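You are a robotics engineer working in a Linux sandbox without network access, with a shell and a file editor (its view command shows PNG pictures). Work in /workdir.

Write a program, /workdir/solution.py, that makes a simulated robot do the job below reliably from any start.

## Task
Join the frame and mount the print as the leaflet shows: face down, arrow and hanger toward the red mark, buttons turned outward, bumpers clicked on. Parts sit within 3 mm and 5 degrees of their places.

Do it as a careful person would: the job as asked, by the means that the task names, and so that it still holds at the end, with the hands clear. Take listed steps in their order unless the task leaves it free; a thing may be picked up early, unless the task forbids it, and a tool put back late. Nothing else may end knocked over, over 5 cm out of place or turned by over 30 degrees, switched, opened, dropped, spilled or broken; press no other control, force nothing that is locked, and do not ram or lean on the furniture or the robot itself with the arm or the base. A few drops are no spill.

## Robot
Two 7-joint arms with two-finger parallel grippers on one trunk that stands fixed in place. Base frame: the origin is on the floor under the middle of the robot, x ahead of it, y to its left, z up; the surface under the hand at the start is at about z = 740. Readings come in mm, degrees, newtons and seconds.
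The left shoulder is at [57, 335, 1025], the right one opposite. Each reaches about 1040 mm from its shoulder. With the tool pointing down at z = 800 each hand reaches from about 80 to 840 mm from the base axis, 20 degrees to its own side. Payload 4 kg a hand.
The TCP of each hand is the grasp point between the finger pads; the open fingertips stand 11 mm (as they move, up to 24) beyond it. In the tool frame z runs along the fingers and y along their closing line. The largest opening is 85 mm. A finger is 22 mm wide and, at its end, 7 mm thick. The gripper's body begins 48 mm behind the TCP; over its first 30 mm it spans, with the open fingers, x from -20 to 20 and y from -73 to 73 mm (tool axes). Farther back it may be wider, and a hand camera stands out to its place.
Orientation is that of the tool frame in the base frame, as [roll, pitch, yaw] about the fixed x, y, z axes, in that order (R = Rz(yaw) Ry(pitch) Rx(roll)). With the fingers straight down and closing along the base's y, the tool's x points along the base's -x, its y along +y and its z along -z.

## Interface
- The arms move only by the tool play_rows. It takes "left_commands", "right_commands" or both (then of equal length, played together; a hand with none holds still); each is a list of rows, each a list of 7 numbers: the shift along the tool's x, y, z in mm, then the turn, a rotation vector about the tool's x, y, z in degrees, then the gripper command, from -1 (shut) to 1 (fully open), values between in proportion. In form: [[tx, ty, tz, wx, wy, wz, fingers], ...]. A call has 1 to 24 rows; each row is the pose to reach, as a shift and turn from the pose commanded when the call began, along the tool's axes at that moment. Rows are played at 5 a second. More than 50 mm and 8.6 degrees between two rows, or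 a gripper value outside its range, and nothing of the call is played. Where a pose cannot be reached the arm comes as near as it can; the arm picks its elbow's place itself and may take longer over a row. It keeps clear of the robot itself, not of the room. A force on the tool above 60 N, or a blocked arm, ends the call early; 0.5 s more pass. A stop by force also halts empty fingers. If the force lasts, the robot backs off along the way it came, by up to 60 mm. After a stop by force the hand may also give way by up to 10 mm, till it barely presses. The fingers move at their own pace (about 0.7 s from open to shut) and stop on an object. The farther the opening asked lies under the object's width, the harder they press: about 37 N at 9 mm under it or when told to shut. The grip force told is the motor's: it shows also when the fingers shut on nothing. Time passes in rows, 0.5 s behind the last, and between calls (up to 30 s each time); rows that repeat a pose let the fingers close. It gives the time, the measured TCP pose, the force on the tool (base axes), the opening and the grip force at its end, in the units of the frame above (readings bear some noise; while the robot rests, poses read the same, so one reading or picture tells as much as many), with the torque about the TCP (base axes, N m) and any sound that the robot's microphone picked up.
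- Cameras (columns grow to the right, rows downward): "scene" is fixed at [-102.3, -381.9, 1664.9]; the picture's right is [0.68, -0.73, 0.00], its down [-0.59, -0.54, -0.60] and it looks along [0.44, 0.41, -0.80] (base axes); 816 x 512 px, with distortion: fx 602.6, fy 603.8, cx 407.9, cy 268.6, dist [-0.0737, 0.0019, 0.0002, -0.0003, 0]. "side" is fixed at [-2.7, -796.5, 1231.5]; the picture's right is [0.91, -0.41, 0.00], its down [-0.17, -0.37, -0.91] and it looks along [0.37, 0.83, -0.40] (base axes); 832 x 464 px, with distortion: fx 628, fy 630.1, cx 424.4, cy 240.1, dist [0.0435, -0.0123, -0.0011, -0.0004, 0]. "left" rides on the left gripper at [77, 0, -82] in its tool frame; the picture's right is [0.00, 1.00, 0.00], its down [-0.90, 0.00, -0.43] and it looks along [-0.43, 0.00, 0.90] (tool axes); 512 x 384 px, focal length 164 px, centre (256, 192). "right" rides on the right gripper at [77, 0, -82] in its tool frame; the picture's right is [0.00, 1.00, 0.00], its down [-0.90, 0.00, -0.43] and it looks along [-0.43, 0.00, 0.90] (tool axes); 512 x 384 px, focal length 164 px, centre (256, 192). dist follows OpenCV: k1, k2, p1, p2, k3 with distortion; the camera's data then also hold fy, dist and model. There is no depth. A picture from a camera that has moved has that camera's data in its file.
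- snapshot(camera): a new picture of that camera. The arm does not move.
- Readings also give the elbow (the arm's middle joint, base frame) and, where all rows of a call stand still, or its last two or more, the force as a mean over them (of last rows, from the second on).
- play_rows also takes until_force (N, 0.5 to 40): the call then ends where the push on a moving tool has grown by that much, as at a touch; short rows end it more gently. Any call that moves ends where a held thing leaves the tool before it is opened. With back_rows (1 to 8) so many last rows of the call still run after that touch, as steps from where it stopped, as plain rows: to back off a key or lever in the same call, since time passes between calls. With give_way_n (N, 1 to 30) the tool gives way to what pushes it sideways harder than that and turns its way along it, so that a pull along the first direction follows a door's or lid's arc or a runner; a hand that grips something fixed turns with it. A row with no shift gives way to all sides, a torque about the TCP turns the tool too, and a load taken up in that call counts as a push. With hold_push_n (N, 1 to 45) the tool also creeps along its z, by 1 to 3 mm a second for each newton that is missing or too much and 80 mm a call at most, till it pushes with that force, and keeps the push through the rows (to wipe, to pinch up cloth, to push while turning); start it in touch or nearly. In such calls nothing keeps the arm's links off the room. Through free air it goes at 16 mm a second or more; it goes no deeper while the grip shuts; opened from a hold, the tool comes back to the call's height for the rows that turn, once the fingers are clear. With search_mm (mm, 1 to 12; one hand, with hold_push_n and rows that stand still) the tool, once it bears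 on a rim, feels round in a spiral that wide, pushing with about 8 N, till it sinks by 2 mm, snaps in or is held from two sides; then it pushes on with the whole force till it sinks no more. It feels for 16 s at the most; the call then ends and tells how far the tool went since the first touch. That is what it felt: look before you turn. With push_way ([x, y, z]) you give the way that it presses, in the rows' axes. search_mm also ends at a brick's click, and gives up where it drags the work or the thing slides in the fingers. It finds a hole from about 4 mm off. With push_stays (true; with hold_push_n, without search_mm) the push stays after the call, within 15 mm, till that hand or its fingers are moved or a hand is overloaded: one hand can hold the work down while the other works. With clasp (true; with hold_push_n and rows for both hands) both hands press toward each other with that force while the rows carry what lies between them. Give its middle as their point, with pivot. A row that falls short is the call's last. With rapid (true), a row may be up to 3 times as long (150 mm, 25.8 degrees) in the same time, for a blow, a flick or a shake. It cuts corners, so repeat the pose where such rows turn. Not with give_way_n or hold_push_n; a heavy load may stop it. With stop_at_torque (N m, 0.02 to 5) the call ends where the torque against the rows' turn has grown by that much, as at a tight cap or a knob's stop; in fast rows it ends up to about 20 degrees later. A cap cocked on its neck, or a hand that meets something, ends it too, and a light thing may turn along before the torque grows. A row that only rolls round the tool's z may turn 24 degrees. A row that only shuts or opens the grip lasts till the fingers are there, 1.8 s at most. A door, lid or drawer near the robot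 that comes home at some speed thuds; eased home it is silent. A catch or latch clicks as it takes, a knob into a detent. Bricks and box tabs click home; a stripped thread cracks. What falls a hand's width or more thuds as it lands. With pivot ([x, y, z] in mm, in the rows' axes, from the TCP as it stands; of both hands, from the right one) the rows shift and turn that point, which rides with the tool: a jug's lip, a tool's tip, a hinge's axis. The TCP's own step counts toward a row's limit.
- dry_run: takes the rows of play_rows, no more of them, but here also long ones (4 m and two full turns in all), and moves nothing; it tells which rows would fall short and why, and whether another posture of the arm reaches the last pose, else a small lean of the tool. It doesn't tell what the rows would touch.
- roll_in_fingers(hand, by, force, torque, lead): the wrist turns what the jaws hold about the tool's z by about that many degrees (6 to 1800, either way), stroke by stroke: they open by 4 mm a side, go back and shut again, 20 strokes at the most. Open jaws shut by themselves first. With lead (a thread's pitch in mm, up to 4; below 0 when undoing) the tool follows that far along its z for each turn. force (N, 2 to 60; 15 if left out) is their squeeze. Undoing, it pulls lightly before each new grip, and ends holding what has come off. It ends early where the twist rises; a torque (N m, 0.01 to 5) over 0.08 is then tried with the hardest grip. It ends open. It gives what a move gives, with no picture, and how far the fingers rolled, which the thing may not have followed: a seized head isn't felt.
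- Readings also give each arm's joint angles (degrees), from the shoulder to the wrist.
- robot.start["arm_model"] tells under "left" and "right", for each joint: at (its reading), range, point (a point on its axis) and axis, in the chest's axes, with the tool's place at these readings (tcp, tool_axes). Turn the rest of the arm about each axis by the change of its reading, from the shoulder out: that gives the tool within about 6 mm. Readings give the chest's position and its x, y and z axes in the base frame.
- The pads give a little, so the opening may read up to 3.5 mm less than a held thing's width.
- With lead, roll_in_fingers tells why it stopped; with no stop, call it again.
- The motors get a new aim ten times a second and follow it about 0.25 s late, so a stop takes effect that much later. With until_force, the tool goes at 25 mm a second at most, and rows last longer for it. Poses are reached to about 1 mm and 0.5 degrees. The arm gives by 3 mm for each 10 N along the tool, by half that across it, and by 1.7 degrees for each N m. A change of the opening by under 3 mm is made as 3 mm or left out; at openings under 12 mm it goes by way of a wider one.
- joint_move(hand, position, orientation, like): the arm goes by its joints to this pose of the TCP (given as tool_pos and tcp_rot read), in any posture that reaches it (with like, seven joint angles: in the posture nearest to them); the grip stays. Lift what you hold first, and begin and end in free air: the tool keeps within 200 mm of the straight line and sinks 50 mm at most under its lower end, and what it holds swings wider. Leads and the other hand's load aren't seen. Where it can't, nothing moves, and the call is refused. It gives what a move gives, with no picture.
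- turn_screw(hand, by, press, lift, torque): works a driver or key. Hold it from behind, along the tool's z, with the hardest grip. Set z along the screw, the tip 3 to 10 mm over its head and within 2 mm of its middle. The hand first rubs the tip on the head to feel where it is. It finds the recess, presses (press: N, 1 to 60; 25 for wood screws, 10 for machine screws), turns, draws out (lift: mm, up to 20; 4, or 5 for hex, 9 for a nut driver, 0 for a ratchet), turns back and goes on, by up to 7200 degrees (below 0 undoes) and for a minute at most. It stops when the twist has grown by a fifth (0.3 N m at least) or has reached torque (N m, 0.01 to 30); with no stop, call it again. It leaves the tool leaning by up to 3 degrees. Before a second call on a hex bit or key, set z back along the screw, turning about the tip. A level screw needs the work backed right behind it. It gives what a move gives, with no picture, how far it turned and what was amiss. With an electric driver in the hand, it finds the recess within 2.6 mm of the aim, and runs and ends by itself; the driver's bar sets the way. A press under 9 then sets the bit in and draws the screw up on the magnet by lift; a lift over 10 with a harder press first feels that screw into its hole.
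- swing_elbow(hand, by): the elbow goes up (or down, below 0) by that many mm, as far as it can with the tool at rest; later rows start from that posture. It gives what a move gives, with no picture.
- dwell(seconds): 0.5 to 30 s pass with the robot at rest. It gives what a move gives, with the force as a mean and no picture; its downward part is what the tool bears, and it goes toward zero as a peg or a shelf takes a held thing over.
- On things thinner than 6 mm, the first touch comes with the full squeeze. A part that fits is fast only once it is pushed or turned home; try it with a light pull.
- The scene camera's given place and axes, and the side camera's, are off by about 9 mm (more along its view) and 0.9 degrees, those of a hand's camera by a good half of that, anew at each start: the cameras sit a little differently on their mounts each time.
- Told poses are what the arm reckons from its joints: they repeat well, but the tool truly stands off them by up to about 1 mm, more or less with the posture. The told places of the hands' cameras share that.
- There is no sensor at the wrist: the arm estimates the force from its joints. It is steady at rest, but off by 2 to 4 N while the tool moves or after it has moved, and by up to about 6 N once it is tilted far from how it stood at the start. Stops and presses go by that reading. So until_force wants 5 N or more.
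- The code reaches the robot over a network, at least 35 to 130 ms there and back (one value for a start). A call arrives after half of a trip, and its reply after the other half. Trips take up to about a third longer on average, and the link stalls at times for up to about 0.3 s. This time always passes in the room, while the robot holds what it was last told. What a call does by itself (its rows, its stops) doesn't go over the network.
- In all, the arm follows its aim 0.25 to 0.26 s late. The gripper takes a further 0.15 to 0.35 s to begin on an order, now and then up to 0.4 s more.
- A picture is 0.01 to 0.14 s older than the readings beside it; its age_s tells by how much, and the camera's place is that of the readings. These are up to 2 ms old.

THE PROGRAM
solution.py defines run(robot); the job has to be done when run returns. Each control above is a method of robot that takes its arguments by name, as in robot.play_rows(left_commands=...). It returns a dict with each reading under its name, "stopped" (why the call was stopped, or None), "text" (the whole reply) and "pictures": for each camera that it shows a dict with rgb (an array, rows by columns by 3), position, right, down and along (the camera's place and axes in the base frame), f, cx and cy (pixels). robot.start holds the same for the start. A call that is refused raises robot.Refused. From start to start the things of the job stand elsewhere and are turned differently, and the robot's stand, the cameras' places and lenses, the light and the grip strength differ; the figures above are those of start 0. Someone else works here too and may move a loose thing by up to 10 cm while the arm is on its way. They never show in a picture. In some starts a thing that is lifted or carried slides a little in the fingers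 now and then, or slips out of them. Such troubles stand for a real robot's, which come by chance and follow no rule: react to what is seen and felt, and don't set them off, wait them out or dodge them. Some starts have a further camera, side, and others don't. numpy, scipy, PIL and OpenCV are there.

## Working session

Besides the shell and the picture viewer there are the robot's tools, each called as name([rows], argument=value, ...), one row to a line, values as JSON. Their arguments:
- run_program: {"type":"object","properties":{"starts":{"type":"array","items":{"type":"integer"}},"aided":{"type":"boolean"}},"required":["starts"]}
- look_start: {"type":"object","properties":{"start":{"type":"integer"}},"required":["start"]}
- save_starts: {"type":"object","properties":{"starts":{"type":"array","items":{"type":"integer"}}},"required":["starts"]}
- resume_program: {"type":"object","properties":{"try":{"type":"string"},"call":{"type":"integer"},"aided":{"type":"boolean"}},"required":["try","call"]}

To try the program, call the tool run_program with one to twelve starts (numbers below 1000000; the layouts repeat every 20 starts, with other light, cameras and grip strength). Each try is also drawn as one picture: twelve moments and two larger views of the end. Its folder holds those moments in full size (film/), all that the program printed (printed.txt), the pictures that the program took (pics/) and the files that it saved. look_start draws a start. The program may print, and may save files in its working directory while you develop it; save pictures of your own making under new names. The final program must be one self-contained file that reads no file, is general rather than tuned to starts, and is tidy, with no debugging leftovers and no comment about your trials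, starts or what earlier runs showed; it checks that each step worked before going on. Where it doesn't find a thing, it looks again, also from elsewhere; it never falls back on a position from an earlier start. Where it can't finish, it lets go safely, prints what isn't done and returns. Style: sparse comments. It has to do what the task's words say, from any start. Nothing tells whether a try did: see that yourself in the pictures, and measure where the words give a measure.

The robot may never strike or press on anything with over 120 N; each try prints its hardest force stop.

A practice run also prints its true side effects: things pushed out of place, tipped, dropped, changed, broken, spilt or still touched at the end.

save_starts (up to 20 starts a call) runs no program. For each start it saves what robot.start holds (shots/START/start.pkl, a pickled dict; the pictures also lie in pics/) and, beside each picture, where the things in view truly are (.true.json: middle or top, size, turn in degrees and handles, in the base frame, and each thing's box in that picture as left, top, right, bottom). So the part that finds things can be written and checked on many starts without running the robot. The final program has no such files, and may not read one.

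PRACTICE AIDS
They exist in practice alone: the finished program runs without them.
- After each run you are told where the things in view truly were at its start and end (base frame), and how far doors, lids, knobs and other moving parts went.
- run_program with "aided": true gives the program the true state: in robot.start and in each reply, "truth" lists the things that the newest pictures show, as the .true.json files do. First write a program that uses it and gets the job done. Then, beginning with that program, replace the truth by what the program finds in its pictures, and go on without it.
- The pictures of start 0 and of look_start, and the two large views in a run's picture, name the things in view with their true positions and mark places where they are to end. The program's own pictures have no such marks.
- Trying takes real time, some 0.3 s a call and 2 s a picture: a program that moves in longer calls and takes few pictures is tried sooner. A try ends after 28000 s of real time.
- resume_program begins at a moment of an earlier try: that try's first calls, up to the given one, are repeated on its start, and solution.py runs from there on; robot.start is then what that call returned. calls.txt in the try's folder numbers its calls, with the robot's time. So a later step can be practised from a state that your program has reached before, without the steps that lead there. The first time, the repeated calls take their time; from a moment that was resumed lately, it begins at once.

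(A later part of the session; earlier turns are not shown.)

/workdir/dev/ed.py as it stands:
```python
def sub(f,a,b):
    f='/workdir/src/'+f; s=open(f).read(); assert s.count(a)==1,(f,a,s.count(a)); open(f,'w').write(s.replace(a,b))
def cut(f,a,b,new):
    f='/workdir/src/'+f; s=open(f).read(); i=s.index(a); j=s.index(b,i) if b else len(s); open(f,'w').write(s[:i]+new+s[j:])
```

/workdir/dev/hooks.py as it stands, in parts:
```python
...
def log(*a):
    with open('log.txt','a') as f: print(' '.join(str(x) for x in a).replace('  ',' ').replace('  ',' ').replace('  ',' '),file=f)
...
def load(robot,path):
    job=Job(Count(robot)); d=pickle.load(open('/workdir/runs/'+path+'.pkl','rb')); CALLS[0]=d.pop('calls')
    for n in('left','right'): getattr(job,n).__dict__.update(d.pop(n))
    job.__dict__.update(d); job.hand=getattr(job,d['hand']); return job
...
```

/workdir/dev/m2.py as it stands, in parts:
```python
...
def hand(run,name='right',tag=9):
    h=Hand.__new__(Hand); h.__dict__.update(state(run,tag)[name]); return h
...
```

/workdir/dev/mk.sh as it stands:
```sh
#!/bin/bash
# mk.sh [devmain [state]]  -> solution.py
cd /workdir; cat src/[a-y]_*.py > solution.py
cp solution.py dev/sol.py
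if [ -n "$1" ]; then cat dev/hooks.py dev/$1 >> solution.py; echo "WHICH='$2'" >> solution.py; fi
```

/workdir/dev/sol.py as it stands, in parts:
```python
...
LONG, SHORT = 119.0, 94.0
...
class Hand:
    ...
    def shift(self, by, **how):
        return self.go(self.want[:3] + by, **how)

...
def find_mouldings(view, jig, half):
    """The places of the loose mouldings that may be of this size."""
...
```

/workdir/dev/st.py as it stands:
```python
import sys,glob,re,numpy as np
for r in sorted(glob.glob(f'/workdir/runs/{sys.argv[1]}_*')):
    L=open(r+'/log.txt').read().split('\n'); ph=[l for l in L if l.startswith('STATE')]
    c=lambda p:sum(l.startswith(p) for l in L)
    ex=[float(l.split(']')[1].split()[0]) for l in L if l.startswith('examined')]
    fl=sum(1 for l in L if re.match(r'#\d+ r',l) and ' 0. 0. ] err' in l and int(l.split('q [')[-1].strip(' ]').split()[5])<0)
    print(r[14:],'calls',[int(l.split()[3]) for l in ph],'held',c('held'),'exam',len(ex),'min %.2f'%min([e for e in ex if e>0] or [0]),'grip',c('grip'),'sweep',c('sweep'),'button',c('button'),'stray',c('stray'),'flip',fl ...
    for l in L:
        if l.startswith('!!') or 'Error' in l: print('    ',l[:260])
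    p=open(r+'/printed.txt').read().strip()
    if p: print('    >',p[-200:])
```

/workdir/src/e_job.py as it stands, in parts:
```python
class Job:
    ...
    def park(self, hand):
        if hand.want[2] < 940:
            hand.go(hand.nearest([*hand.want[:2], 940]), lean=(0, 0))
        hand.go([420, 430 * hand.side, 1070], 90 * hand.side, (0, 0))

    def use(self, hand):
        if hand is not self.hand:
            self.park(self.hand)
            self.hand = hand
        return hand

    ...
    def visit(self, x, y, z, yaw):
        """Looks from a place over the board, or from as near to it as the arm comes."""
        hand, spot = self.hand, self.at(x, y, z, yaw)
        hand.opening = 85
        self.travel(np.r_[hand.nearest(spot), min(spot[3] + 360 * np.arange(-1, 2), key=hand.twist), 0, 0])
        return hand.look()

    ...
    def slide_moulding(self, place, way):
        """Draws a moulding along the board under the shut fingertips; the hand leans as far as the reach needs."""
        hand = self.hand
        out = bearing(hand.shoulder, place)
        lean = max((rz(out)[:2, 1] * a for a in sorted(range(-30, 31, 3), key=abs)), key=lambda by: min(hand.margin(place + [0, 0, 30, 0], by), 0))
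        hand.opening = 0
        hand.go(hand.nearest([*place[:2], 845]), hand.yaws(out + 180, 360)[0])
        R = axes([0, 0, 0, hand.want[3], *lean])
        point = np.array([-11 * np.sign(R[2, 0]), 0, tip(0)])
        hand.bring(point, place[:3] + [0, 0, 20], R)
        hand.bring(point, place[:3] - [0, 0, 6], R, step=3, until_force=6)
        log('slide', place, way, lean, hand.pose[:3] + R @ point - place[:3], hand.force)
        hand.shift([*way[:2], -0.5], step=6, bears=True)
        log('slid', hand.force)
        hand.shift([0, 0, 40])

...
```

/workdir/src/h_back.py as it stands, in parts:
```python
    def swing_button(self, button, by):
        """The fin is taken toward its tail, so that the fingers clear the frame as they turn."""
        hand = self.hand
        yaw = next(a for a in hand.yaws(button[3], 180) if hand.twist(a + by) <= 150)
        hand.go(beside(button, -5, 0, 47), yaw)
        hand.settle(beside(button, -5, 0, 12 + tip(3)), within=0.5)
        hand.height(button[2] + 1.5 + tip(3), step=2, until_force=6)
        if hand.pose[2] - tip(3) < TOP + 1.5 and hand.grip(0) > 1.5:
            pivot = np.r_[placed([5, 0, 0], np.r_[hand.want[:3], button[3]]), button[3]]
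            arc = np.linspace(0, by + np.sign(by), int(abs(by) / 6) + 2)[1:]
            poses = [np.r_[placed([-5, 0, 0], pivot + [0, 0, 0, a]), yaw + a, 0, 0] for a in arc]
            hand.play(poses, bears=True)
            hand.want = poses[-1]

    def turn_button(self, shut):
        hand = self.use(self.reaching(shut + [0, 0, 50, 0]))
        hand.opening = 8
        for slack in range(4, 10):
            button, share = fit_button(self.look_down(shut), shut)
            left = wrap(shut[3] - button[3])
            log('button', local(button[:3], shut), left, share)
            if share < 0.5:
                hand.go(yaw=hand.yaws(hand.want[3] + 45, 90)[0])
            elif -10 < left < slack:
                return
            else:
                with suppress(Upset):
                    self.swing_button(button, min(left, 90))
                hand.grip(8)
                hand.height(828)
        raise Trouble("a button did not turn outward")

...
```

run_program(starts=[31,29,35,26,28,37,24])

```text
start 31: the program ran to its end; ended at 557 s after 344 calls; force stops 0; side effects: none; picture: runs/041_start31/film.png
truly, at the start (base frame, mm): long moulding middle [515.0, -250.0, 761.0], turned -90.0 degrees; long moulding middle [355.0, -250.0, 761.0], turned -90.0 degrees; short moulding middle [435.0, -250.0, 761.0], turned -90.0 degrees; short moulding middle [249.0, -316.0, 761.0], turned -56.0 degrees; butterfly key middle [426.0, -105.0, 758.0], turned 38.0 degrees; butterfly key middle [279.0, 206.0, 758.0], turned -174.0 degrees; butterfly key middle [277.0, 71.0, 758.0], turned 27.0 degrees; butterfly key middle [256.0, -108.0, 758.0], turned 174.0 degrees; acrylic sheet middle [252.0, 345.0, 817.0], turned -90.0 degrees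; large window mount middle [338.0, 345.0, 817.0], turned -90.0 degrees; river print middle [423.0, 345.0, 817.0], turned 90.0 degrees; buttoned back middle [508.0, 345.0, 817.0], turned -90.0 degrees; wall bumper middle [284.0, 151.0, 757.0], turned 9.0 degrees; wall bumper middle [287.0, 7.0, 757.0], turned -49.0 degrees; upper right frame button middle [504.0, 303.0, 871.0], turned to -0.0 degrees (shut 90.0, open 0.0); right frame button middle [505.0, 266.0, 815.0], turned to 0.0 degrees (shut 90.0, open 0.0)
truly, at the end (base frame, mm): long moulding middle [495.0, 50.0, 771.0], turned 90.0 degrees; long moulding middle [340.0, 49.0, 771.0], turned -90.0 degrees; short moulding middle [417.0, 151.0, 771.0], turned -180.0 degrees; short moulding middle [250.0, -316.0, 761.0], turned -56.0 degrees; butterfly key middle [426.0, -105.0, 758.0], turned 38.0 degrees; butterfly key middle [279.0, 206.0, 758.0], turned -174.0 degrees; butterfly key middle [277.0, 71.0, 758.0], turned 27.0 degrees; butterfly key middle [256.0, -108.0, 758.0], turned 174.0 degrees; acrylic sheet middle [252.0, 345.0, 817.0], turned -90.0 degrees; large window mount middle [338.0, 345.0, 817.0], turned -90.0 degrees; river print middle [423.0, 345.0, 817.0], turned 90.0 degrees; buttoned back middle [507.0, 345.0, 817.0], turned -90.0 degrees; wall bumper middle [284.0, 151.0, 757.0], turned 9.0 degrees; wall bumper middle [287.0, 7.0, 757.0], turned -49.0 degrees; upper left frame button middle [502.0, 383.0, 871.0], turned to -0.0 degrees (shut 90.0, open 0.0); upper right frame button middle [502.0, 303.0, 871.0], turned to -0.0 degrees (shut 90.0, open 0.0)
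truly, parts that move: upper right frame button turns from 90 (shut) to 0 (open) degrees: -0 at the start, -0 to -0 on the way, -0 at the end; right frame button turns from 90 (shut) to 0 (open) degrees: 0 at the start, 0 to 0 on the way, 0 at the end; upper left frame button turns from 90 (shut) to 0 (open) degrees: -0 at the start, -0 to -0 on the way, -0 at the end
Stopped, as a moulding was not found. Not done: laying the mouldings, pressing in the keys, laying in the acrylic, laying in the mount, laying in the print, laying in the back, turning the buttons, clicking on the bumpers.

start 29: the program ran to its end; ended at 654 s after 392 calls; force stops 0; side effects: none; picture: runs/041_start29/film.png
truly, at the start (base frame, mm): long moulding middle [527.0, -314.0, 761.0], turned -85.0 degrees; long moulding middle [355.0, -250.0, 761.0], turned -90.0 degrees; short moulding middle [402.0, -298.0, 761.0], turned -90.0 degrees; short moulding middle [275.0, -250.0, 761.0], turned -90.0 degrees; butterfly key middle [265.0, 146.0, 758.0], turned 31.0 degrees; butterfly key middle [286.0, 111.0, 758.0], turned 103.0 degrees; butterfly key middle [282.0, -28.0, 758.0], turned -7.0 degrees; butterfly key middle [285.0, 47.0, 758.0], turned -70.0 degrees; acrylic sheet middle [252.0, 345.0, 817.0], turned -90.0 degrees; large window mount middle [338.0, 345.0, 817.0], turned -90.0 degrees; river print middle [423.0, 345.0, 817.0], turned 90.0 degrees; buttoned back middle [507.0, 345.0, 817.0], turned -90.0 degrees; wall bumper middle [263.0, -102.0, 757.0], turned 172.0 degrees; wall bumper middle [252.0, 25.0, 757.0], turned -90.0 degrees; upper right frame button middle [504.0, 303.0, 871.0], turned to -0.0 degrees (shut 90.0, open 0.0); right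 frame button middle [505.0, 266.0, 815.0], turned to -0.0 degrees (shut 90.0, open 0.0)
truly, at the end (base frame, mm): long moulding middle [494.0, 50.0, 771.0], turned 90.0 degrees; long moulding middle [340.0, 49.0, 771.0], turned -90.0 degrees; short moulding middle [417.0, 151.0, 771.0], turned -180.0 degrees; short moulding middle [281.0, -250.0, 761.0], turned -90.0 degrees; butterfly key middle [265.0, 146.0, 758.0], turned 31.0 degrees; butterfly key middle [286.0, 111.0, 758.0], turned 103.0 degrees; butterfly key middle [282.0, -28.0, 758.0], turned -7.0 degrees; butterfly key middle [285.0, 47.0, 758.0], turned -70.0 degrees; acrylic sheet middle [252.0, 345.0, 817.0], turned -90.0 degrees; large window mount middle [338.0, 345.0, 817.0], turned -90.0 degrees; river print middle [423.0, 345.0, 817.0], turned 90.0 degrees; buttoned back middle [507.0, 345.0, 817.0], turned -90.0 degrees; wall bumper middle [263.0, -102.0, 757.0], turned 172.0 degrees; wall bumper middle [252.0, 25.0, 757.0], turned -90.0 degrees; upper left frame button middle [502.0, 383.0, 871.0], turned to -0.0 degrees (shut 90.0, open 0.0); upper right frame button middle [502.0, 303.0, 871.0], turned to -0.0 degrees (shut 90.0, open 0.0)
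truly, parts that move: upper right frame button turns from 90 (shut) to 0 (open) degrees: -0 at the start, -0 to -0 on the way, -0 at the end; right frame button turns from 90 (shut) to 0 (open) degrees: -0 at the start, -0 to -0 on the way, 0 at the end; upper left frame button turns from 90 (shut) to 0 (open) degrees: -0 at the start, -0 to -0 on the way, -0 at the end; left frame button turns from 90 (shut) to 0 (open) degrees: 0 at the start, 0 to 0 on the way, 0 at the end
Stopped, as a moulding was not found. Not done: laying the mouldings, pressing in the keys, laying in the acrylic, laying in the mount, laying in the print, laying in the back, turning the buttons, clicking on the bumpers.

start 35: the program ran to its end; ended at 574 s after 393 calls; force stops 0; side effects: none; picture: runs/041_start35/film.png
truly, at the start (base frame, mm): long moulding middle [569.0, -258.0, 760.0], turned 77.0 degrees; long moulding middle [355.0, -200.0, 761.0], turned -90.0 degrees; short moulding middle [408.0, -148.0, 761.0], turned 91.0 degrees; short moulding middle [269.0, -289.0, 761.0], turned 65.0 degrees; butterfly key middle [331.0, 259.0, 758.0], turned 0.0 degrees; butterfly key middle [279.0, 186.0, 758.0], turned -25.0 degrees; butterfly key middle [268.0, 16.0, 758.0], turned 50.0 degrees; butterfly key middle [550.0, 13.0, 758.0], turned 10.0 degrees; acrylic sheet middle [252.0, 395.0, 817.0], turned -90.0 degrees; large window mount middle [338.0, 395.0, 817.0], turned -90.0 degrees; river print middle [423.0, 395.0, 817.0], turned 90.0 degrees; buttoned back middle [508.0, 395.0, 817.0], turned -90.0 degrees; wall bumper middle [260.0, 155.0, 757.0], turned 27.0 degrees; wall bumper middle [264.0, 91.0, 757.0], turned 163.0 degrees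; upper right frame button middle [504.0, 353.0, 871.0], turned to -0.0 degrees (shut 90.0, open 0.0); right frame button middle [505.0, 316.0, 815.0], turned to -0.0 degrees (shut 90.0, open 0.0)
truly, at the end (base frame, mm): long moulding middle [494.0, 99.0, 771.0], turned 90.0 degrees; long moulding middle [339.0, 99.0, 771.0], turned -90.0 degrees; short moulding middle [417.0, 201.0, 771.0], turned -180.0 degrees; short moulding middle [269.0, -289.0, 761.0], turned 65.0 degrees; butterfly key middle [331.0, 259.0, 758.0], turned 0.0 degrees; butterfly key middle [279.0, 186.0, 758.0], turned -25.0 degrees; butterfly key middle [268.0, 16.0, 758.0], turned 50.0 degrees; butterfly key middle [550.0, 13.0, 758.0], turned 10.0 degrees; acrylic sheet middle [252.0, 395.0, 817.0], turned -90.0 degrees; large window mount middle [338.0, 395.0, 817.0], turned -90.0 degrees; river print middle [423.0, 395.0, 817.0], turned 90.0 degrees; buttoned back middle [507.0, 395.0, 817.0], turned -90.0 degrees; wall bumper middle [260.0, 155.0, 757.0], turned 27.0 degrees; wall bumper middle [264.0, 91.0, 757.0], turned 163.0 degrees; upper left frame button middle [503.0, 433.0, 871.0], turned to -0.0 degrees (shut 90.0, open 0.0); upper right frame button middle [503.0, 353.0, 871.0], turned to -0.0 degrees (shut 90.0, open 0.0)
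truly, parts that move: upper right frame button turns from 90 (shut) to 0 (open) degrees: -0 at the start, -0 to -0 on the way, -0 at the end; right frame button turns from 90 (shut) to 0 (open) degrees: -0 at the start, -0 to -0 on the way, 0 at the end; upper left frame button turns from 90 (shut) to 0 (open) degrees: -0 at the start, -0 to -0 on the way, -0 at the end
Stopped, as a moulding was not found. Not done: laying the mouldings, pressing in the keys, laying in the acrylic, laying in the mount, laying in the print, laying in the back, turning the buttons, clicking on the bumpers.

start 26: the program ran to its end; ended at 1217 s after 741 calls; force stops 0; side effects: none; picture: runs/041_start26/film.png
truly, at the start (base frame, mm): long moulding middle [565.0, -350.0, 761.0], turned -90.0 degrees; long moulding middle [405.0, -350.0, 761.0], turned -90.0 degrees; short moulding middle [487.0, -448.0, 761.0], turned 89.0 degrees; short moulding middle [281.0, -281.0, 761.0], turned 102.0 degrees; butterfly key middle [310.0, 96.0, 758.0], turned -23.0 degrees; butterfly key middle [324.0, 26.0, 758.0], turned -63.0 degrees; butterfly key middle [333.0, -62.0, 758.0], turned 3.0 degrees; butterfly key middle [589.0, -207.0, 758.0], turned -127.0 degrees; acrylic sheet middle [302.0, 245.0, 817.0], turned -90.0 degrees; large window mount middle [388.0, 245.0, 817.0], turned -90.0 degrees; river print middle [473.0, 245.0, 817.0], turned 90.0 degrees; buttoned back middle [557.0, 245.0, 817.0], turned -90.0 degrees; wall bumper middle [339.0, -117.0, 757.0], turned 174.0 degrees; wall bumper middle [302.0, -8.0, 757.0], turned 0.0 degrees; upper right frame button middle [554.0, 203.0, 871.0], turned to -0.0 degrees (shut 90.0, open 0.0);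 right frame button middle [555.0, 166.0, 815.0], turned to 0.0 degrees (shut 90.0, open 0.0)
truly, at the end (base frame, mm): long moulding middle [544.0, -50.0, 771.0], turned 90.0 degrees; long moulding middle [390.0, -51.0, 771.0], turned -90.0 degrees; short moulding middle [467.0, 51.0, 771.0], turned -180.0 degrees; short moulding middle [282.0, -280.0, 761.0], turned 102.0 degrees; butterfly key middle [310.0, 96.0, 758.0], turned -23.0 degrees; butterfly key middle [324.0, 26.0, 758.0], turned -63.0 degrees; butterfly key middle [333.0, -62.0, 758.0], turned 3.0 degrees; butterfly key middle [589.0, -207.0, 758.0], turned -127.0 degrees; acrylic sheet middle [302.0, 245.0, 817.0], turned -90.0 degrees; large window mount middle [389.0, 245.0, 817.0], turned -90.0 degrees; river print middle [473.0, 245.0, 817.0], turned 90.0 degrees; buttoned back middle [557.0, 245.0, 817.0], turned -90.0 degrees; wall bumper middle [339.0, -117.0, 757.0], turned 174.0 degrees; wall bumper middle [302.0, -8.0, 757.0], turned 0.0 degrees; upper left frame button middle [552.0, 283.0, 871.0], turned to -0.0 degrees (shut 90.0, open 0.0); left frame button middle [554.0, 324.0, 819.0], turned to 0.0 degrees (shut 90.0, open 0.0)
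truly, parts that move: upper right frame button turns from 90 (shut) to 0 (open) degrees: -0 at the start, -0 to -0 on the way, -0 at the end; right frame button turns from 90 (shut) to 0 (open) degrees: 0 at the start, 0 to 0 on the way, 0 at the end; upper left frame button turns from 90 (shut) to 0 (open) degrees: -0 at the start, -0 to -0 on the way, -0 at the end; left frame button turns from 90 (shut) to 0 (open) degrees: 0 at the start, 0 to 0 on the way, 0 at the end
Stopped, as a moulding was not found. Not done: laying the mouldings, pressing in the keys, laying in the acrylic, laying in the mount, laying in the print, laying in the back, turning the buttons, clicking on the bumpers.

start 28: the program ran to its end; ended at 1071 s after 750 calls; force stops 0; side effects: none; picture: runs/041_start28/film.png
truly, at the start (base frame, mm): long moulding middle [565.0, -150.0, 761.0], turned -90.0 degrees; long moulding middle [405.0, -150.0, 761.0], turned -90.0 degrees; short moulding middle [486.0, -156.0, 761.0], turned 77.0 degrees; short moulding middle [314.0, -216.0, 761.0], turned 105.0 degrees; butterfly key middle [323.0, 254.0, 758.0], turned 88.0 degrees; butterfly key middle [375.0, 308.0, 758.0], turned -27.0 degrees; butterfly key middle [335.0, 56.0, 758.0], turned -3.0 degrees; butterfly key middle [309.0, 210.0, 758.0], turned -162.0 degrees; acrylic sheet middle [302.0, 445.0, 817.0], turned -90.0 degrees; large window mount middle [388.0, 445.0, 817.0], turned -90.0 degrees; river print middle [473.0, 445.0, 817.0], turned 90.0 degrees; buttoned back middle [557.0, 445.0, 817.0], turned -90.0 degrees; wall bumper middle [343.0, -9.0, 757.0], turned 177.0 degrees; wall bumper middle [328.0, 88.0, 757.0], turned -87.0 degrees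; upper right frame button middle [554.0, 403.0, 871.0], turned to -0.0 degrees (shut 90.0, open 0.0); upper left frame button middle [554.0, 483.0, 871.0], turned to -0.0 degrees (shut 90.0, open 0.0)
truly, at the end (base frame, mm): long moulding middle [391.0, 150.0, 771.0], turned -90.0 degrees; long moulding middle [545.0, 151.0, 771.0], turned 90.0 degrees; short moulding middle [468.0, 48.0, 771.0], turned 0.0 degrees; short moulding middle [468.0, 252.0, 771.0], turned -180.0 degrees; butterfly key middle [387.0, 256.0, 775.0], turned 45.0 degrees; butterfly key middle [549.0, 44.0, 775.0], turned 46.0 degrees; butterfly key middle [549.0, 256.0, 775.0], turned -45.0 degrees; butterfly key middle [387.0, 44.0, 775.0], turned 136.0 degrees; acrylic sheet middle [467.0, 151.0, 768.0], turned -90.0 degrees; large window mount middle [467.0, 151.0, 770.0], turned -90.0 degrees; river print middle [467.0, 151.0, 771.0], turned -90.0 degrees; buttoned back middle [469.0, 150.0, 776.0], turned -90.0 degrees; wall bumper middle [431.0, 218.0, 780.0], turned 135.0 degrees; wall bumper middle [431.0, 82.0, 780.0], turned -131.0 degrees; left frame button middle [469.0, 231.0, 779.0], turned to 90.0 degrees (shut 90.0, open 0.0); lower left frame button middle [413.0, 190.0, 779.0], turned to 90.0 degrees (shut 90.0, open 0.0)
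truly, parts that move: upper right frame button turns from 90 (shut) to 0 (open) degrees: -0 at the start, -0 to 87.9 on the way, 87.9 at the end; upper left frame button turns from 90 (shut) to 0 (open) degrees: -0 at the start, -0 to 90 on the way, 90 at the end; right frame button turns from 90 (shut) to 0 (open) degrees: 0 at the start, 0 to 90 on the way, 90 at the end; lower right frame button turns from 90 (shut) to 0 (open) degrees: 0 at the start, 0 to 89.8 on the way, 89.7 at the end; lower left frame button turns from 90 (shut) to 0 (open) degrees: 0 at the start, 0 to 90 on the way, 90 at the end; left frame button turns from 90 (shut) to 0 (open) degrees: 0 at the start, 0 to 90 on the way, 90 at the end

start 37: the program ran to its end; ended at 1040 s after 773 calls; force stops 0; side effects: none; picture: runs/041_start37/film.png
truly, at the start (base frame, mm): long moulding middle [583.0, -296.0, 761.0], turned 97.0 degrees; long moulding middle [405.0, -250.0, 761.0], turned -90.0 degrees; short moulding middle [485.0, -250.0, 761.0], turned -90.0 degrees; short moulding middle [287.0, -275.0, 761.0], turned 126.0 degrees; butterfly key middle [302.0, 180.0, 758.0], turned -90.0 degrees; butterfly key middle [302.0, 130.0, 758.0], turned -90.0 degrees; butterfly key middle [330.0, 168.0, 758.0], turned 102.0 degrees; butterfly key middle [327.0, -109.0, 758.0], turned 85.0 degrees; acrylic sheet middle [302.0, 345.0, 817.0], turned -90.0 degrees; large window mount middle [388.0, 345.0, 817.0], turned -90.0 degrees; river print middle [473.0, 345.0, 817.0], turned 90.0 degrees; buttoned back middle [557.0, 345.0, 817.0], turned -90.0 degrees; wall bumper middle [406.0, -105.0, 757.0], turned -77.0 degrees; wall bumper middle [337.0, -66.0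, 757.0], turned 57.0 degrees; upper right frame button middle [554.0, 303.0, 871.0], turned to -0.0 degrees (shut 90.0, open 0.0); right frame button middle [555.0, 266.0, 815.0], turned to 0.0 degrees (shut 90.0, open 0.0)
truly, at the end (base frame, mm): long moulding middle [545.0, 50.0, 771.0], turned 90.0 degrees; long moulding middle [390.0, 50.0, 771.0], turned -90.0 degrees; short moulding middle [467.0, 153.0, 771.0], turned 180.0 degrees; short moulding middle [468.0, -52.0, 771.0], turned 0.0 degrees; butterfly key middle [386.0, -55.0, 775.0], turned -44.0 degrees; butterfly key middle [386.0, 156.0, 775.0], turned -135.0 degrees; butterfly key middle [549.0, -56.0, 775.0], turned 44.0 degrees; butterfly key middle [548.0, 157.0, 775.0], turned 135.0 degrees; large window mount middle [467.0, 52.0, 770.0], turned -90.0 degrees; river print middle [466.0, 52.0, 771.0], turned -90.0 degrees; buttoned back middle [468.0, 51.0, 776.0], turned -90.0 degrees; wall bumper middle [431.0, -17.0, 780.0], turned -74.0 degrees; wall bumper middle [430.0, 119.0, 780.0], turned 43.0 degrees; left frame button middle [468.0, 132.0, 779.0], turned to 90.0 degrees (shut 90.0, open 0.0); baby t-shirt middle [735.0, 421.0, 775.0], its own corners (two of the hem, then the upper outer ends) [[767.0, 443.0, 745.0], [785.0, 374.0, 745.0], [774.0, 359.0, 745.0], [671.0, 469.0, 745.0]], the middle of its top edge [732.0, 377.0, 782.0], 22% lying open; card tray middle [735.0, 420.0, 767.0], turned 90.0 degrees
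truly, parts that move: upper right frame button turns from 90 (shut) to 0 (open) degrees: -0 at the start, -0 to 86.3 on the way, 86.3 at the end; right frame button turns from 90 (shut) to 0 (open) degrees: 0 at the start, 0 to 90 on the way, 90 at the end; upper left frame button turns from 90 (shut) to 0 (open) degrees: -0 at the start, -0 to 90 on the way, 90 at the end; left frame button turns from 90 (shut) to 0 (open) degrees: 0 at the start, 0 to 90 on the way, 90 at the end; lower right frame button turns from 90 (shut) to 0 (open) degrees: 0 at the start, 0 to 88.1 on the way, 88.1 at the end; lower left frame button turns from 90 (shut) to 0 (open) degrees: 0 at the start, 0 to 90 on the way, 90 at the end

start 24: the program ran to its end; ended at 1087 s after 775 calls; force stops 0; side effects: none; picture: runs/041_start24/film.png
truly, at the start (base frame, mm): long moulding middle [515.0, -150.0, 761.0], turned -90.0 degrees; long moulding middle [354.0, -198.0, 761.0], turned -88.0 degrees; short moulding middle [435.0, -150.0, 761.0], turned -90.0 degrees; short moulding middle [281.0, -196.0, 761.0], turned 80.0 degrees; butterfly key middle [267.0, 301.0, 758.0], turned 160.0 degrees; butterfly key middle [286.0, 214.0, 758.0], turned 17.0 degrees; butterfly key middle [283.0, 163.0, 758.0], turned -140.0 degrees; butterfly key middle [284.0, 90.0, 758.0], turned 97.0 degrees; acrylic sheet middle [252.0, 445.0, 817.0], turned -90.0 degrees; large window mount middle [338.0, 445.0, 817.0], turned -90.0 degrees; river print middle [423.0, 445.0, 817.0], turned 90.0 degrees; buttoned back middle [507.0, 445.0, 817.0], turned -90.0 degrees; wall bumper middle [306.0, 310.0, 757.0], turned 31.0 degrees; wall bumper middle [252.0, 125.0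, 757.0], turned -90.0 degrees; upper left frame button middle [504.0, 483.0, 871.0], turned to -0.0 degrees (shut 90.0, open 0.0); upper right frame button middle [504.0, 403.0, 871.0], turned to -0.0 degrees (shut 90.0, open 0.0)
truly, at the end (base frame, mm): long moulding middle [341.0, 151.0, 771.0], turned -90.0 degrees; long moulding middle [495.0, 151.0, 771.0], turned 90.0 degrees; short moulding middle [418.0, 253.0, 771.0], turned -180.0 degrees; short moulding middle [418.0, 49.0, 771.0], turned 0.0 degrees; butterfly key middle [499.0, 45.0, 775.0], turned 47.0 degrees; butterfly key middle [337.0, 257.0, 775.0], turned -135.0 degrees; butterfly key middle [499.0, 257.0, 775.0], turned 136.0 degrees; large window mount middle [417.0, 152.0, 770.0], turned -90.0 degrees; river print middle [417.0, 151.0, 771.0], turned -90.0 degrees; buttoned back middle [417.0, 151.0, 776.0], turned -90.0 degrees; wall bumper middle [379.0, 219.0, 780.0], turned -15.0 degrees; wall bumper middle [379.0, 83.0, 780.0], turned -136.0 degrees; left frame button middle [417.0, 232.0, 779.0], turned to 90.0 degrees (shut 90.0, open 0.0); upper left frame button middle [472.0, 191.0, 779.0], turned to 89.7 degrees (shut 90.0, open 0.0); lower left frame button middle [361.0, 191.0, 779.0], turned to 90.0 degrees (shut 90.0, open 0.0); baby t-shirt middle [685.0, 521.0, 775.0], its own corners (two of the hem, then the upper outer ends) [[717.0, 543.0, 745.0], [735.0, 474.0, 745.0], [724.0, 459.0, 745.0], [621.0, 569.0, 745.0]], the middle of its top edge [682.0, 477.0, 782.0], 22% lying open
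truly, parts that move: upper left frame button turns from 90 (shut) to 0 (open) degrees: -0 at the start, -0 to 89.7 on the way, 89.7 at the end; upper right frame button turns from 90 (shut) to 0 (open) degrees: -0 at the start, -0 to 90 on the way, 90 at the end; right frame button turns from 90 (shut) to 0 (open) degrees: 0 at the start, 0 to 89.9 on the way, 89.9 at the end; left frame button turns from 90 (shut) to 0 (open) degrees: 0 at the start, 0 to 90 on the way, 90 at the end; lower right frame button turns from 90 (shut) to 0 (open) degrees: 0 at the start, 0 to 89.9 on the way, 89.9 at the end; lower left frame button turns from 90 (shut) to 0 (open) degrees: 0 at the start, 0 to 90 on the way, 90 at the end
```

```bash
cd /workdir/dev; python3 st.py 041; for s in 31 29; do grep -E "^(moulding|slid)" ../runs/041_start$s/log.txt | cut -c1-170 | head -24; done; grep -A6 -m1 -B4 "^slide" ../runs/041_start35/log.txt | cut -c1-220; grep ^button ../runs/041_start37/log.txt | head -4
```

```text
041_start24 calls [67, 196, 391, 429, 466, 517, 554, 659, 771] held 4 exam 8 min 0.71 grip 8 sweep 0 button 12 stray 1 flip 0 short 0
     !! r [417.24 120.95 830. -89.97 0. 0. ] pose [425.8 -21.8 830.1 -90. -0.2 0. ] Upset('the right hand was stopped: stopped in row 4 (right hand): the held thing left the tool; the commanded pose is now the measured one')
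041_start26 calls [67] held 3 exam 0 min 0.00 grip 0 sweep 0 button 0 stray 0 flip 0 short 0
    >  was not found. Not done: laying the mouldings, pressing in the keys, laying in the acrylic, laying in the mount, laying in the print, laying in the back, turning the buttons, clicking on the bumpers.
041_start28 calls [67, 179, 397, 437, 474, 525, 562, 665, 746] held 4 exam 7 min 0.83 grip 7 sweep 0 button 12 stray 0 flip 0 short 0
041_start29 calls [67] held 3 exam 0 min 0.00 grip 0 sweep 0 button 0 stray 0 flip 0 short 0
    >  was not found. Not done: laying the mouldings, pressing in the keys, laying in the acrylic, laying in the mount, laying in the print, laying in the back, turning the buttons, clicking on the bumpers.
041_start31 calls [67] held 3 exam 0 min 0.00 grip 0 sweep 0 button 0 stray 0 flip 0 short 0
    >  was not found. Not done: laying the mouldings, pressing in the keys, laying in the acrylic, laying in the mount, laying in the print, laying in the back, turning the buttons, clicking on the bumpers.
041_start35 calls [67] held 3 exam 0 min 0.00 grip 0 sweep 0 button 0 stray 0 flip 0 short 0
    >  was not found. Not done: laying the mouldings, pressing in the keys, laying in the acrylic, laying in the mount, laying in the print, laying in the back, turning the buttons, clicking on the bumpers.
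041_start37 calls [67, 192, 377, 416, 453, 504, 541, 657, 769] held 4 exam 9 min 0.76 grip 9 sweep 0 button 13 stray 1 flip 0 short 0
     !! r [ 481.95 -247.91 830. -89.72 0. 0. ] pose [ 482.4 -248.1 830.7 -89.6 -0.1 0.1] Upset('the right hand was stopped: stopped in row 2 (right hand): the held thing left the tool; the commanded pose is now the measured one')
moulding [ 513.05 -249.85 771. -89.99] [ 482.72 -239. 771. -89.97]
moulding [ 482.72 -239. 771. -89.97] [ 483.11 -240.01 771. 269.97]
moulding [ 351.09 -247.62 771. -90.12] [ 351.77 -248.09 771. 269.89]
moulding [ 431.95 -248.99 771. -90.21] [ 431.6 -248.47 771. 269.97]
moulding [ 244.76 -316.89 771. -55.31] [ 245.93 -317.34 771. 304.26]
slide [ 245.93 -317.34 771. 304.26] [83.62 7.99 54. ] [-1.43 14.93] [-0.53 -0.13 0.16] [-0.5 -0.1 1.3]
slid [-0.5 1.3 0.6]
moulding [ 245.93 -317.34 771. 304.26] None
moulding [ 245.18 -316.69 771. 304.38] [ 246.28 -317.52 771. 304.19]
slide [ 246.28 -317.52 771. 304.19] [83.63 7.9 54. ] [-1.41 14.93] [-0.19 -0.16 0.16] [-1. 0.1 0.8]
slid [-0.9 1.4 0.7]
moulding [ 246.28 -317.52 771. 304.19] [ 246.16 -317.6 771. 304.21]
slide [ 246.16 -317.6 771. 304.21] [83.63 7.86 54. ] [-1.4 14.93] [-0.47 -0.07 0.16] [0.7 1.4 3.1]
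slid [0.3 0.7 0.7]
moulding [ 246.16 -317.6 771. 304.21] [ 246.15 -317.49 771. 304.31]
slide [ 246.15 -317.49 771. 304.31] [83.63 7.92 54. ] [-1.41 14.93] [ 0.64 -0.09 0.26] [0.3 1.1 1.5]
slid [-1. 0.3 0.7]
moulding [ 246.15 -317.49 771. 304.31] [ 246.11 -317.36 771. 304.34]
slide [ 246.11 -317.36 771. 304.34] [83.62 7.97 54. ] [-1.42 14.93] [0.68 0.39 0.36] [0.6 1.3 2.3]
slid [0.3 1.8 1.4]
moulding [ 246.11 -317.36 771. 304.34] [ 246.28 -317.53 771. 304.18]
slide [ 246.28 -317.53 771. 304.18] [83.63 7.89 54. ] [-1.41 14.93] [ 0.02 -0.55 0.16] [0.7 0.2 2. ]
slid [-1. 0.7 0.4]
moulding [ 246.28 -317.53 771. 304.18] [ 246.2 -317.52 771. 304.28]
moulding [ 524.66 -313.56 771. 274.79] [ 523.84 -313.42 771. 275.13]
moulding [ 351.15 -248.36 771. 269.82] [ 351.8 -249.31 771. 269.95]
moulding [ 398.46 -296.41 771. -90.5 ] [ 399.05 -297.38 771. -90.42]
moulding [ 271.18 -250.4 771. -89.75] [ 271.52 -249.47 771. 270. ]
slide [ 271.52 -249.47 771. 270. ] [38.89 15.86 54. ] [-3.4 8.33] [-0.48 -0.02 -0.33] [ 1.2 -0.7 -4.6]
slid [ 0.3 -2.8 -4.1]
moulding [ 271.52 -249.47 771. 270. ] [ 271.95 -251.04 771. -89.95]
slide [ 271.95 -251.04 771. -89.95] [39. 15.58 54. ] [-3.34 8.36] [-0.08 -0.3 -0.13] [ 0.1 -0.9 -0.7]
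slid [-0.4 -1. -3. ]
moulding [ 271.95 -251.04 771. -89.95] [ 272.05 -249.09 771. 269.95]
slide [ 272.05 -249.09 771. 269.95] [38.88 15.88 54. ] [-3.4 8.33] [ 0.09 -0.4 -0.13] [-0.8 -0.8 -0.5]
slid [-1.5 -2.4 -1.8]
moulding [ 272.05 -249.09 771. 269.95] [ 272.25 -250.97 771. 270.06]
slide [ 272.25 -250.97 771. 270.06] [39.01 15.57 54. ] [-3.34 8.36] [-0.59 -0.18 -0.23] [ 0.8 -1.2 -0.9]
slid [-0.6 -0.8 -2.3]
moulding [ 272.25 -250.97 771. 270.06] [ 272.26 -249.07 771. 269.93]
slide [ 272.26 -249.07 771. 269.93] [38.89 15.87 54. ] [-3.4 8.33] [-0.42 0.08 -0.23] [ 0.3 -1.3 0.5]
slid [ 0.2 -0.8 -1.7]
moulding [ 272.26 -249.07 771. 269.93] [ 272.6 -250.65 771. -89.96]
slide [ 272.6 -250.65 771. -89.96] [39. 15.6 54. ] [-3.34 8.36] [ 0.16 -0.28 -0.23] [ 0.6 -2.2 -0.4]
slid [-1.3 -1.8 -2.3]
moulding [ 272.6 -250.65 771. -89.96] [ 272.4 -249.14 771. -90.11]
slide [ 272.4 -249.14 771. -90.11] [38.89 15.85 54. ] [-3.4 8.33] [-0.65 -0.05 -0.33] [ 0. -1.6 -2.2]
slid [ 0.3 -1.1 -2.6]
moulding [ 270.76 -292. 771. 65.21] [ 271.8 -290.26 771. 65.19]
#157 r [ 301.15 -284.03 845. -168.02 0. 0. ] err [-0.25 0.73 -0. -0.18 -0.06 -0.22] gap 0.0 F [ 0.6 1. -0.1] T [-0.16 0.11 -0.01] q [ -6 15 -20 138 11 28 -12]
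#158 r [ 264.79 -291.75 816.03 -168.02 -1.87 8.8 ] err [-0.89 0.15 1.07 -0.1 0.15 0.34] gap 0.0 F [1. 0.1 1.5] T [ 0.04 0.14 -0.04] q [ -4 22 -18 139 13 30 -13]
#159 r [ 264.79 -291.75 790.03 -168.02 -1.87 8.8 ] err [-0.49 0.45 6.07 0.01 0.05 0.22] gap 0.0 F [1.2 0.8 7.8] T [-0.01 0.25 -0.03] {'until_force': 6} TOUCH q [ -2 26 -15 140 16 25 -16]
slide [ 271.8 -290.26 771. 65.19] [46.95 9.97 54. ] [-1.87 8.8 ] [-0.49 0.45 0.07] [1.2 0.8 7.8]
#160 r [ 311.25 -281.33 795.6 -168.02 -1.87 8.8 ] err [ 0.35 -0.37 0. -0.07 -0. -0.41] gap 0.0 F [ 0.4 -1.1 -0.2] T [-0.18 -0.04 -0.06] {'bears': True} q [ -1 29 -16 132 15 30 -15]
slid [ 0.4 -1.1 -0.2]
#161 r [ 311.25 -281.33 835.6 -168.02 -1.87 8.8 ] err [ 0.45 -0.17 0.5 0.02 0.06 -0.29] gap 0.0 F [-0.2 0.5 0. ] T [-0.19 0.08 -0.06] q [ -4 23 -19 130 11 38 -11]
#162 r [ 306.04 -282.99 835. -114.81 0. 0. ] err [ 0.06 0.29 0.3 0.31 -0.08 -0.18] gap 84.8 F [ 0.5 -0.3 0. ] T [ 0.03 0.06 -0.09] q [-16 19 -32 138 23 27 30]
VIEW 29 right [ 306.41 -283.53 834.4 -114.6 -0.08 -0.18]
moulding [ 271.8 -290.26 771. 65.19] [ 271.85 -290.18 771. 65.13]
button [-0.45 1.94 0. ] 92.9129106228308 0.7037037037037037
button [0.48 2.2 0. ] 3.8186218703561394 1.0
button [-0.94 0.95 0. ] 88.80470106468334 0.8888888888888888
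button [-1.32 1.08 0. ] 0.8502307182534707 0.8148148148148148
```

```bash
cd /workdir/dev; python3 - <<'E'
from ed import *
sub('e_job.py','''        hand.shift([*way[:2], -0.5], step=6, bears=True)
''','''        hand.shift([0, 0, -3.5], bears=True)
        hand.shift([*way[:2], 0], step=6, bears=True)
''')
sub('h_back.py','self.swing_button(button, min(left, 90))','self.swing_button(button, min(left, 91) + 2)')
sub('h_back.py','np.linspace(0, by + np.sign(by), int','np.linspace(0, by, int')
E
cat > t6.py <<'E'
def run(robot):
    job=load(robot,'041_start31/state_9'); job.park(job.left); hand=job.use(job.right)
    def see():
        v=job.visit(-30,-320,960,-90); log('SEE',find_mouldings(v,job.jig,LONG),find_mouldings(v,job.jig,SHORT))
        return find_mouldings(v,job.jig,LONG),find_mouldings(v,job.jig,SHORT)
    L,S=see()
    p=min(L,key=lambda p:p[0]); job.slide_moulding(p,np.array([20.,0,0]))
    L,S=see()
    p=min(S,key=lambda p:p[0]); job.slide_moulding(p,np.array([60.,6,0]))
    see()
E
./mk.sh t6.py
```

```text
(no output)
```

resume_program(try="041_start31", call=67)

```text
start 31: the program ran to its end; ended at 138 s after 25 calls; force stops 0; side effects: none; picture: runs/042_start31/film.png
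truly, at the start (base frame, mm): long moulding middle [515.0, -250.0, 761.0], turned -90.0 degrees; long moulding middle [355.0, -250.0, 761.0], turned -90.0 degrees; short moulding middle [435.0, -250.0, 761.0], turned -90.0 degrees; short moulding middle [249.0, -316.0, 761.0], turned -56.0 degrees; butterfly key middle [426.0, -105.0, 758.0], turned 38.0 degrees; butterfly key middle [279.0, 206.0, 758.0], turned -174.0 degrees; butterfly key middle [277.0, 71.0, 758.0], turned 27.0 degrees; butterfly key middle [256.0, -108.0, 758.0], turned 174.0 degrees; acrylic sheet middle [252.0, 345.0, 817.0], turned -90.0 degrees; large window mount middle [338.0, 345.0, 817.0], turned -90.0 degrees; river print middle [423.0, 345.0, 817.0], turned 90.0 degrees; buttoned back middle [508.0, 345.0, 817.0], turned -90.0 degrees; wall bumper middle [284.0, 151.0, 757.0], turned 9.0 degrees; wall bumper middle [287.0, 7.0, 757.0], turned -49.0 degrees; upper right frame button middle [504.0, 303.0, 871.0], turned to -0.0 degrees (shut 90.0, open 0.0); right frame button middle [505.0, 266.0, 815.0], turned to 0.0 degrees (shut 90.0, open 0.0)
truly, at the end (base frame, mm): long moulding middle [515.0, -250.0, 761.0], turned -90.0 degrees; long moulding middle [326.0, -239.0, 761.0], turned -91.0 degrees; short moulding middle [435.0, -250.0, 761.0], turned -90.0 degrees; short moulding middle [250.0, -316.0, 761.0], turned -56.0 degrees; butterfly key middle [426.0, -105.0, 758.0], turned 38.0 degrees; butterfly key middle [279.0, 206.0, 758.0], turned -174.0 degrees; butterfly key middle [277.0, 71.0, 758.0], turned 27.0 degrees; butterfly key middle [256.0, -108.0, 758.0], turned 174.0 degrees; acrylic sheet middle [252.0, 345.0, 817.0], turned -90.0 degrees; large window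 mount middle [338.0, 345.0, 817.0], turned -90.0 degrees; river print middle [423.0, 345.0, 817.0], turned 90.0 degrees; buttoned back middle [507.0, 345.0, 817.0], turned -90.0 degrees; wall bumper middle [284.0, 151.0, 757.0], turned 9.0 degrees; wall bumper middle [287.0, 7.0, 757.0], turned -49.0 degrees; upper left frame button middle [504.0, 383.0, 871.0], turned to -0.0 degrees (shut 90.0, open 0.0); upper right frame button middle [504.0, 303.0, 871.0], turned to -0.0 degrees (shut 90.0, open 0.0)
truly, parts that move: upper right frame button turns from 90 (shut) to 0 (open) degrees: -0 at the start, -0 to -0 on the way, -0 at the end; right frame button turns from 90 (shut) to 0 (open) degrees: 0 at the start, 0 to 0 on the way, 0 at the end; upper left frame button turns from 90 (shut) to 0 (open) degrees: -0 at the start, -0 to -0 on the way, -0 at the end
```

```bash
cd /workdir; grep -E "SEE|^slid|bears" runs/042_*/log.txt | sed 's/array//g' | cut -c1-220
```

```text
SEE [([ 350.95, -247.4 , 771. , -90.19]), ([ 513.1 , -249.83, 771. , -89.96])] [([ 244.98, -317.16, 771. , -55.34]), ([ 431.99, -249.12, 771. , 269.79])]
slide [ 350.95 -247.4 771. -90.19] [20. 0. 0.] [-0. 0.] [ 0.35 -0.3 -5.6 ] [-1.1 -0.4 1.4]
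#77 r [ 350.95 -247.4 785.1 -163.26 0. 0. ] err [ 0.75 -0.5 0.4 -0.04 0.1 0.03] gap 0.0 F [-0.3 1.1 0.4] T [-0.34 -0.11 -0.2 ] {'bears': True} q [ 8 30 -10 132 14 19 -13]
#78 r [ 370.95 -247.4 785.1 -163.26 0. 0. ] err [ 0.45 -0.4 0.4 -0.04 0.1 0.03] gap 0.0 F [ 0.2 -0.8 0.7] T [-0.03 0.23 -0.56] {'bears': True} q [ 7 31 -10 129 14 21 -12]
slid [ 0.2 -0.8 0.7]
SEE [([ 322.12, -237.35, 771. , 269.03]), ([ 513.06, -249.69, 771. , -89.96])] [([ 431.91, -249.22, 771. , -90.16]), ([ 244.86, -317.07, 771. , 304.37])]
slide [ 244.86 -317.07 771. 304.37] [60. 6. 0.] [-1.46 14.93] [ 0.43 -0.09 0.36] [0.1 0.7 2.9]
#87 r [ 240.8 -317.6 793.5 -174.43 -1.46 14.93] err [ 0.1 0.1 3.4 -0.17 0.04 0. ] gap 0.0 F [-0.3 0.4 10.2] T [-0.2 0.1 -0.09] {'bears': True} q [ -6 28 -13 140 12 29 -12]
#88 r [ 300.8 -311.6 793.5 -174.43 -1.46 14.93] err [ 0. 0.3 -0.2 0.33 -0.1 0.09] gap 0.0 F [-1. 1.4 0.5] T [-0.39 -0.07 -0.33] {'bears': True} q [ -5 32 -13 129 11 36 -11]
slid [-1. 1.4 0.5]
SEE [([ 322.26, -237.55, 771. , -90.93]), ([ 513.13, -249.94, 771. , 270. ])] [([ 431.99, -249.22, 771. , -90.2 ]), ([ 245.49, -317.12, 771. , -55.43])]
```

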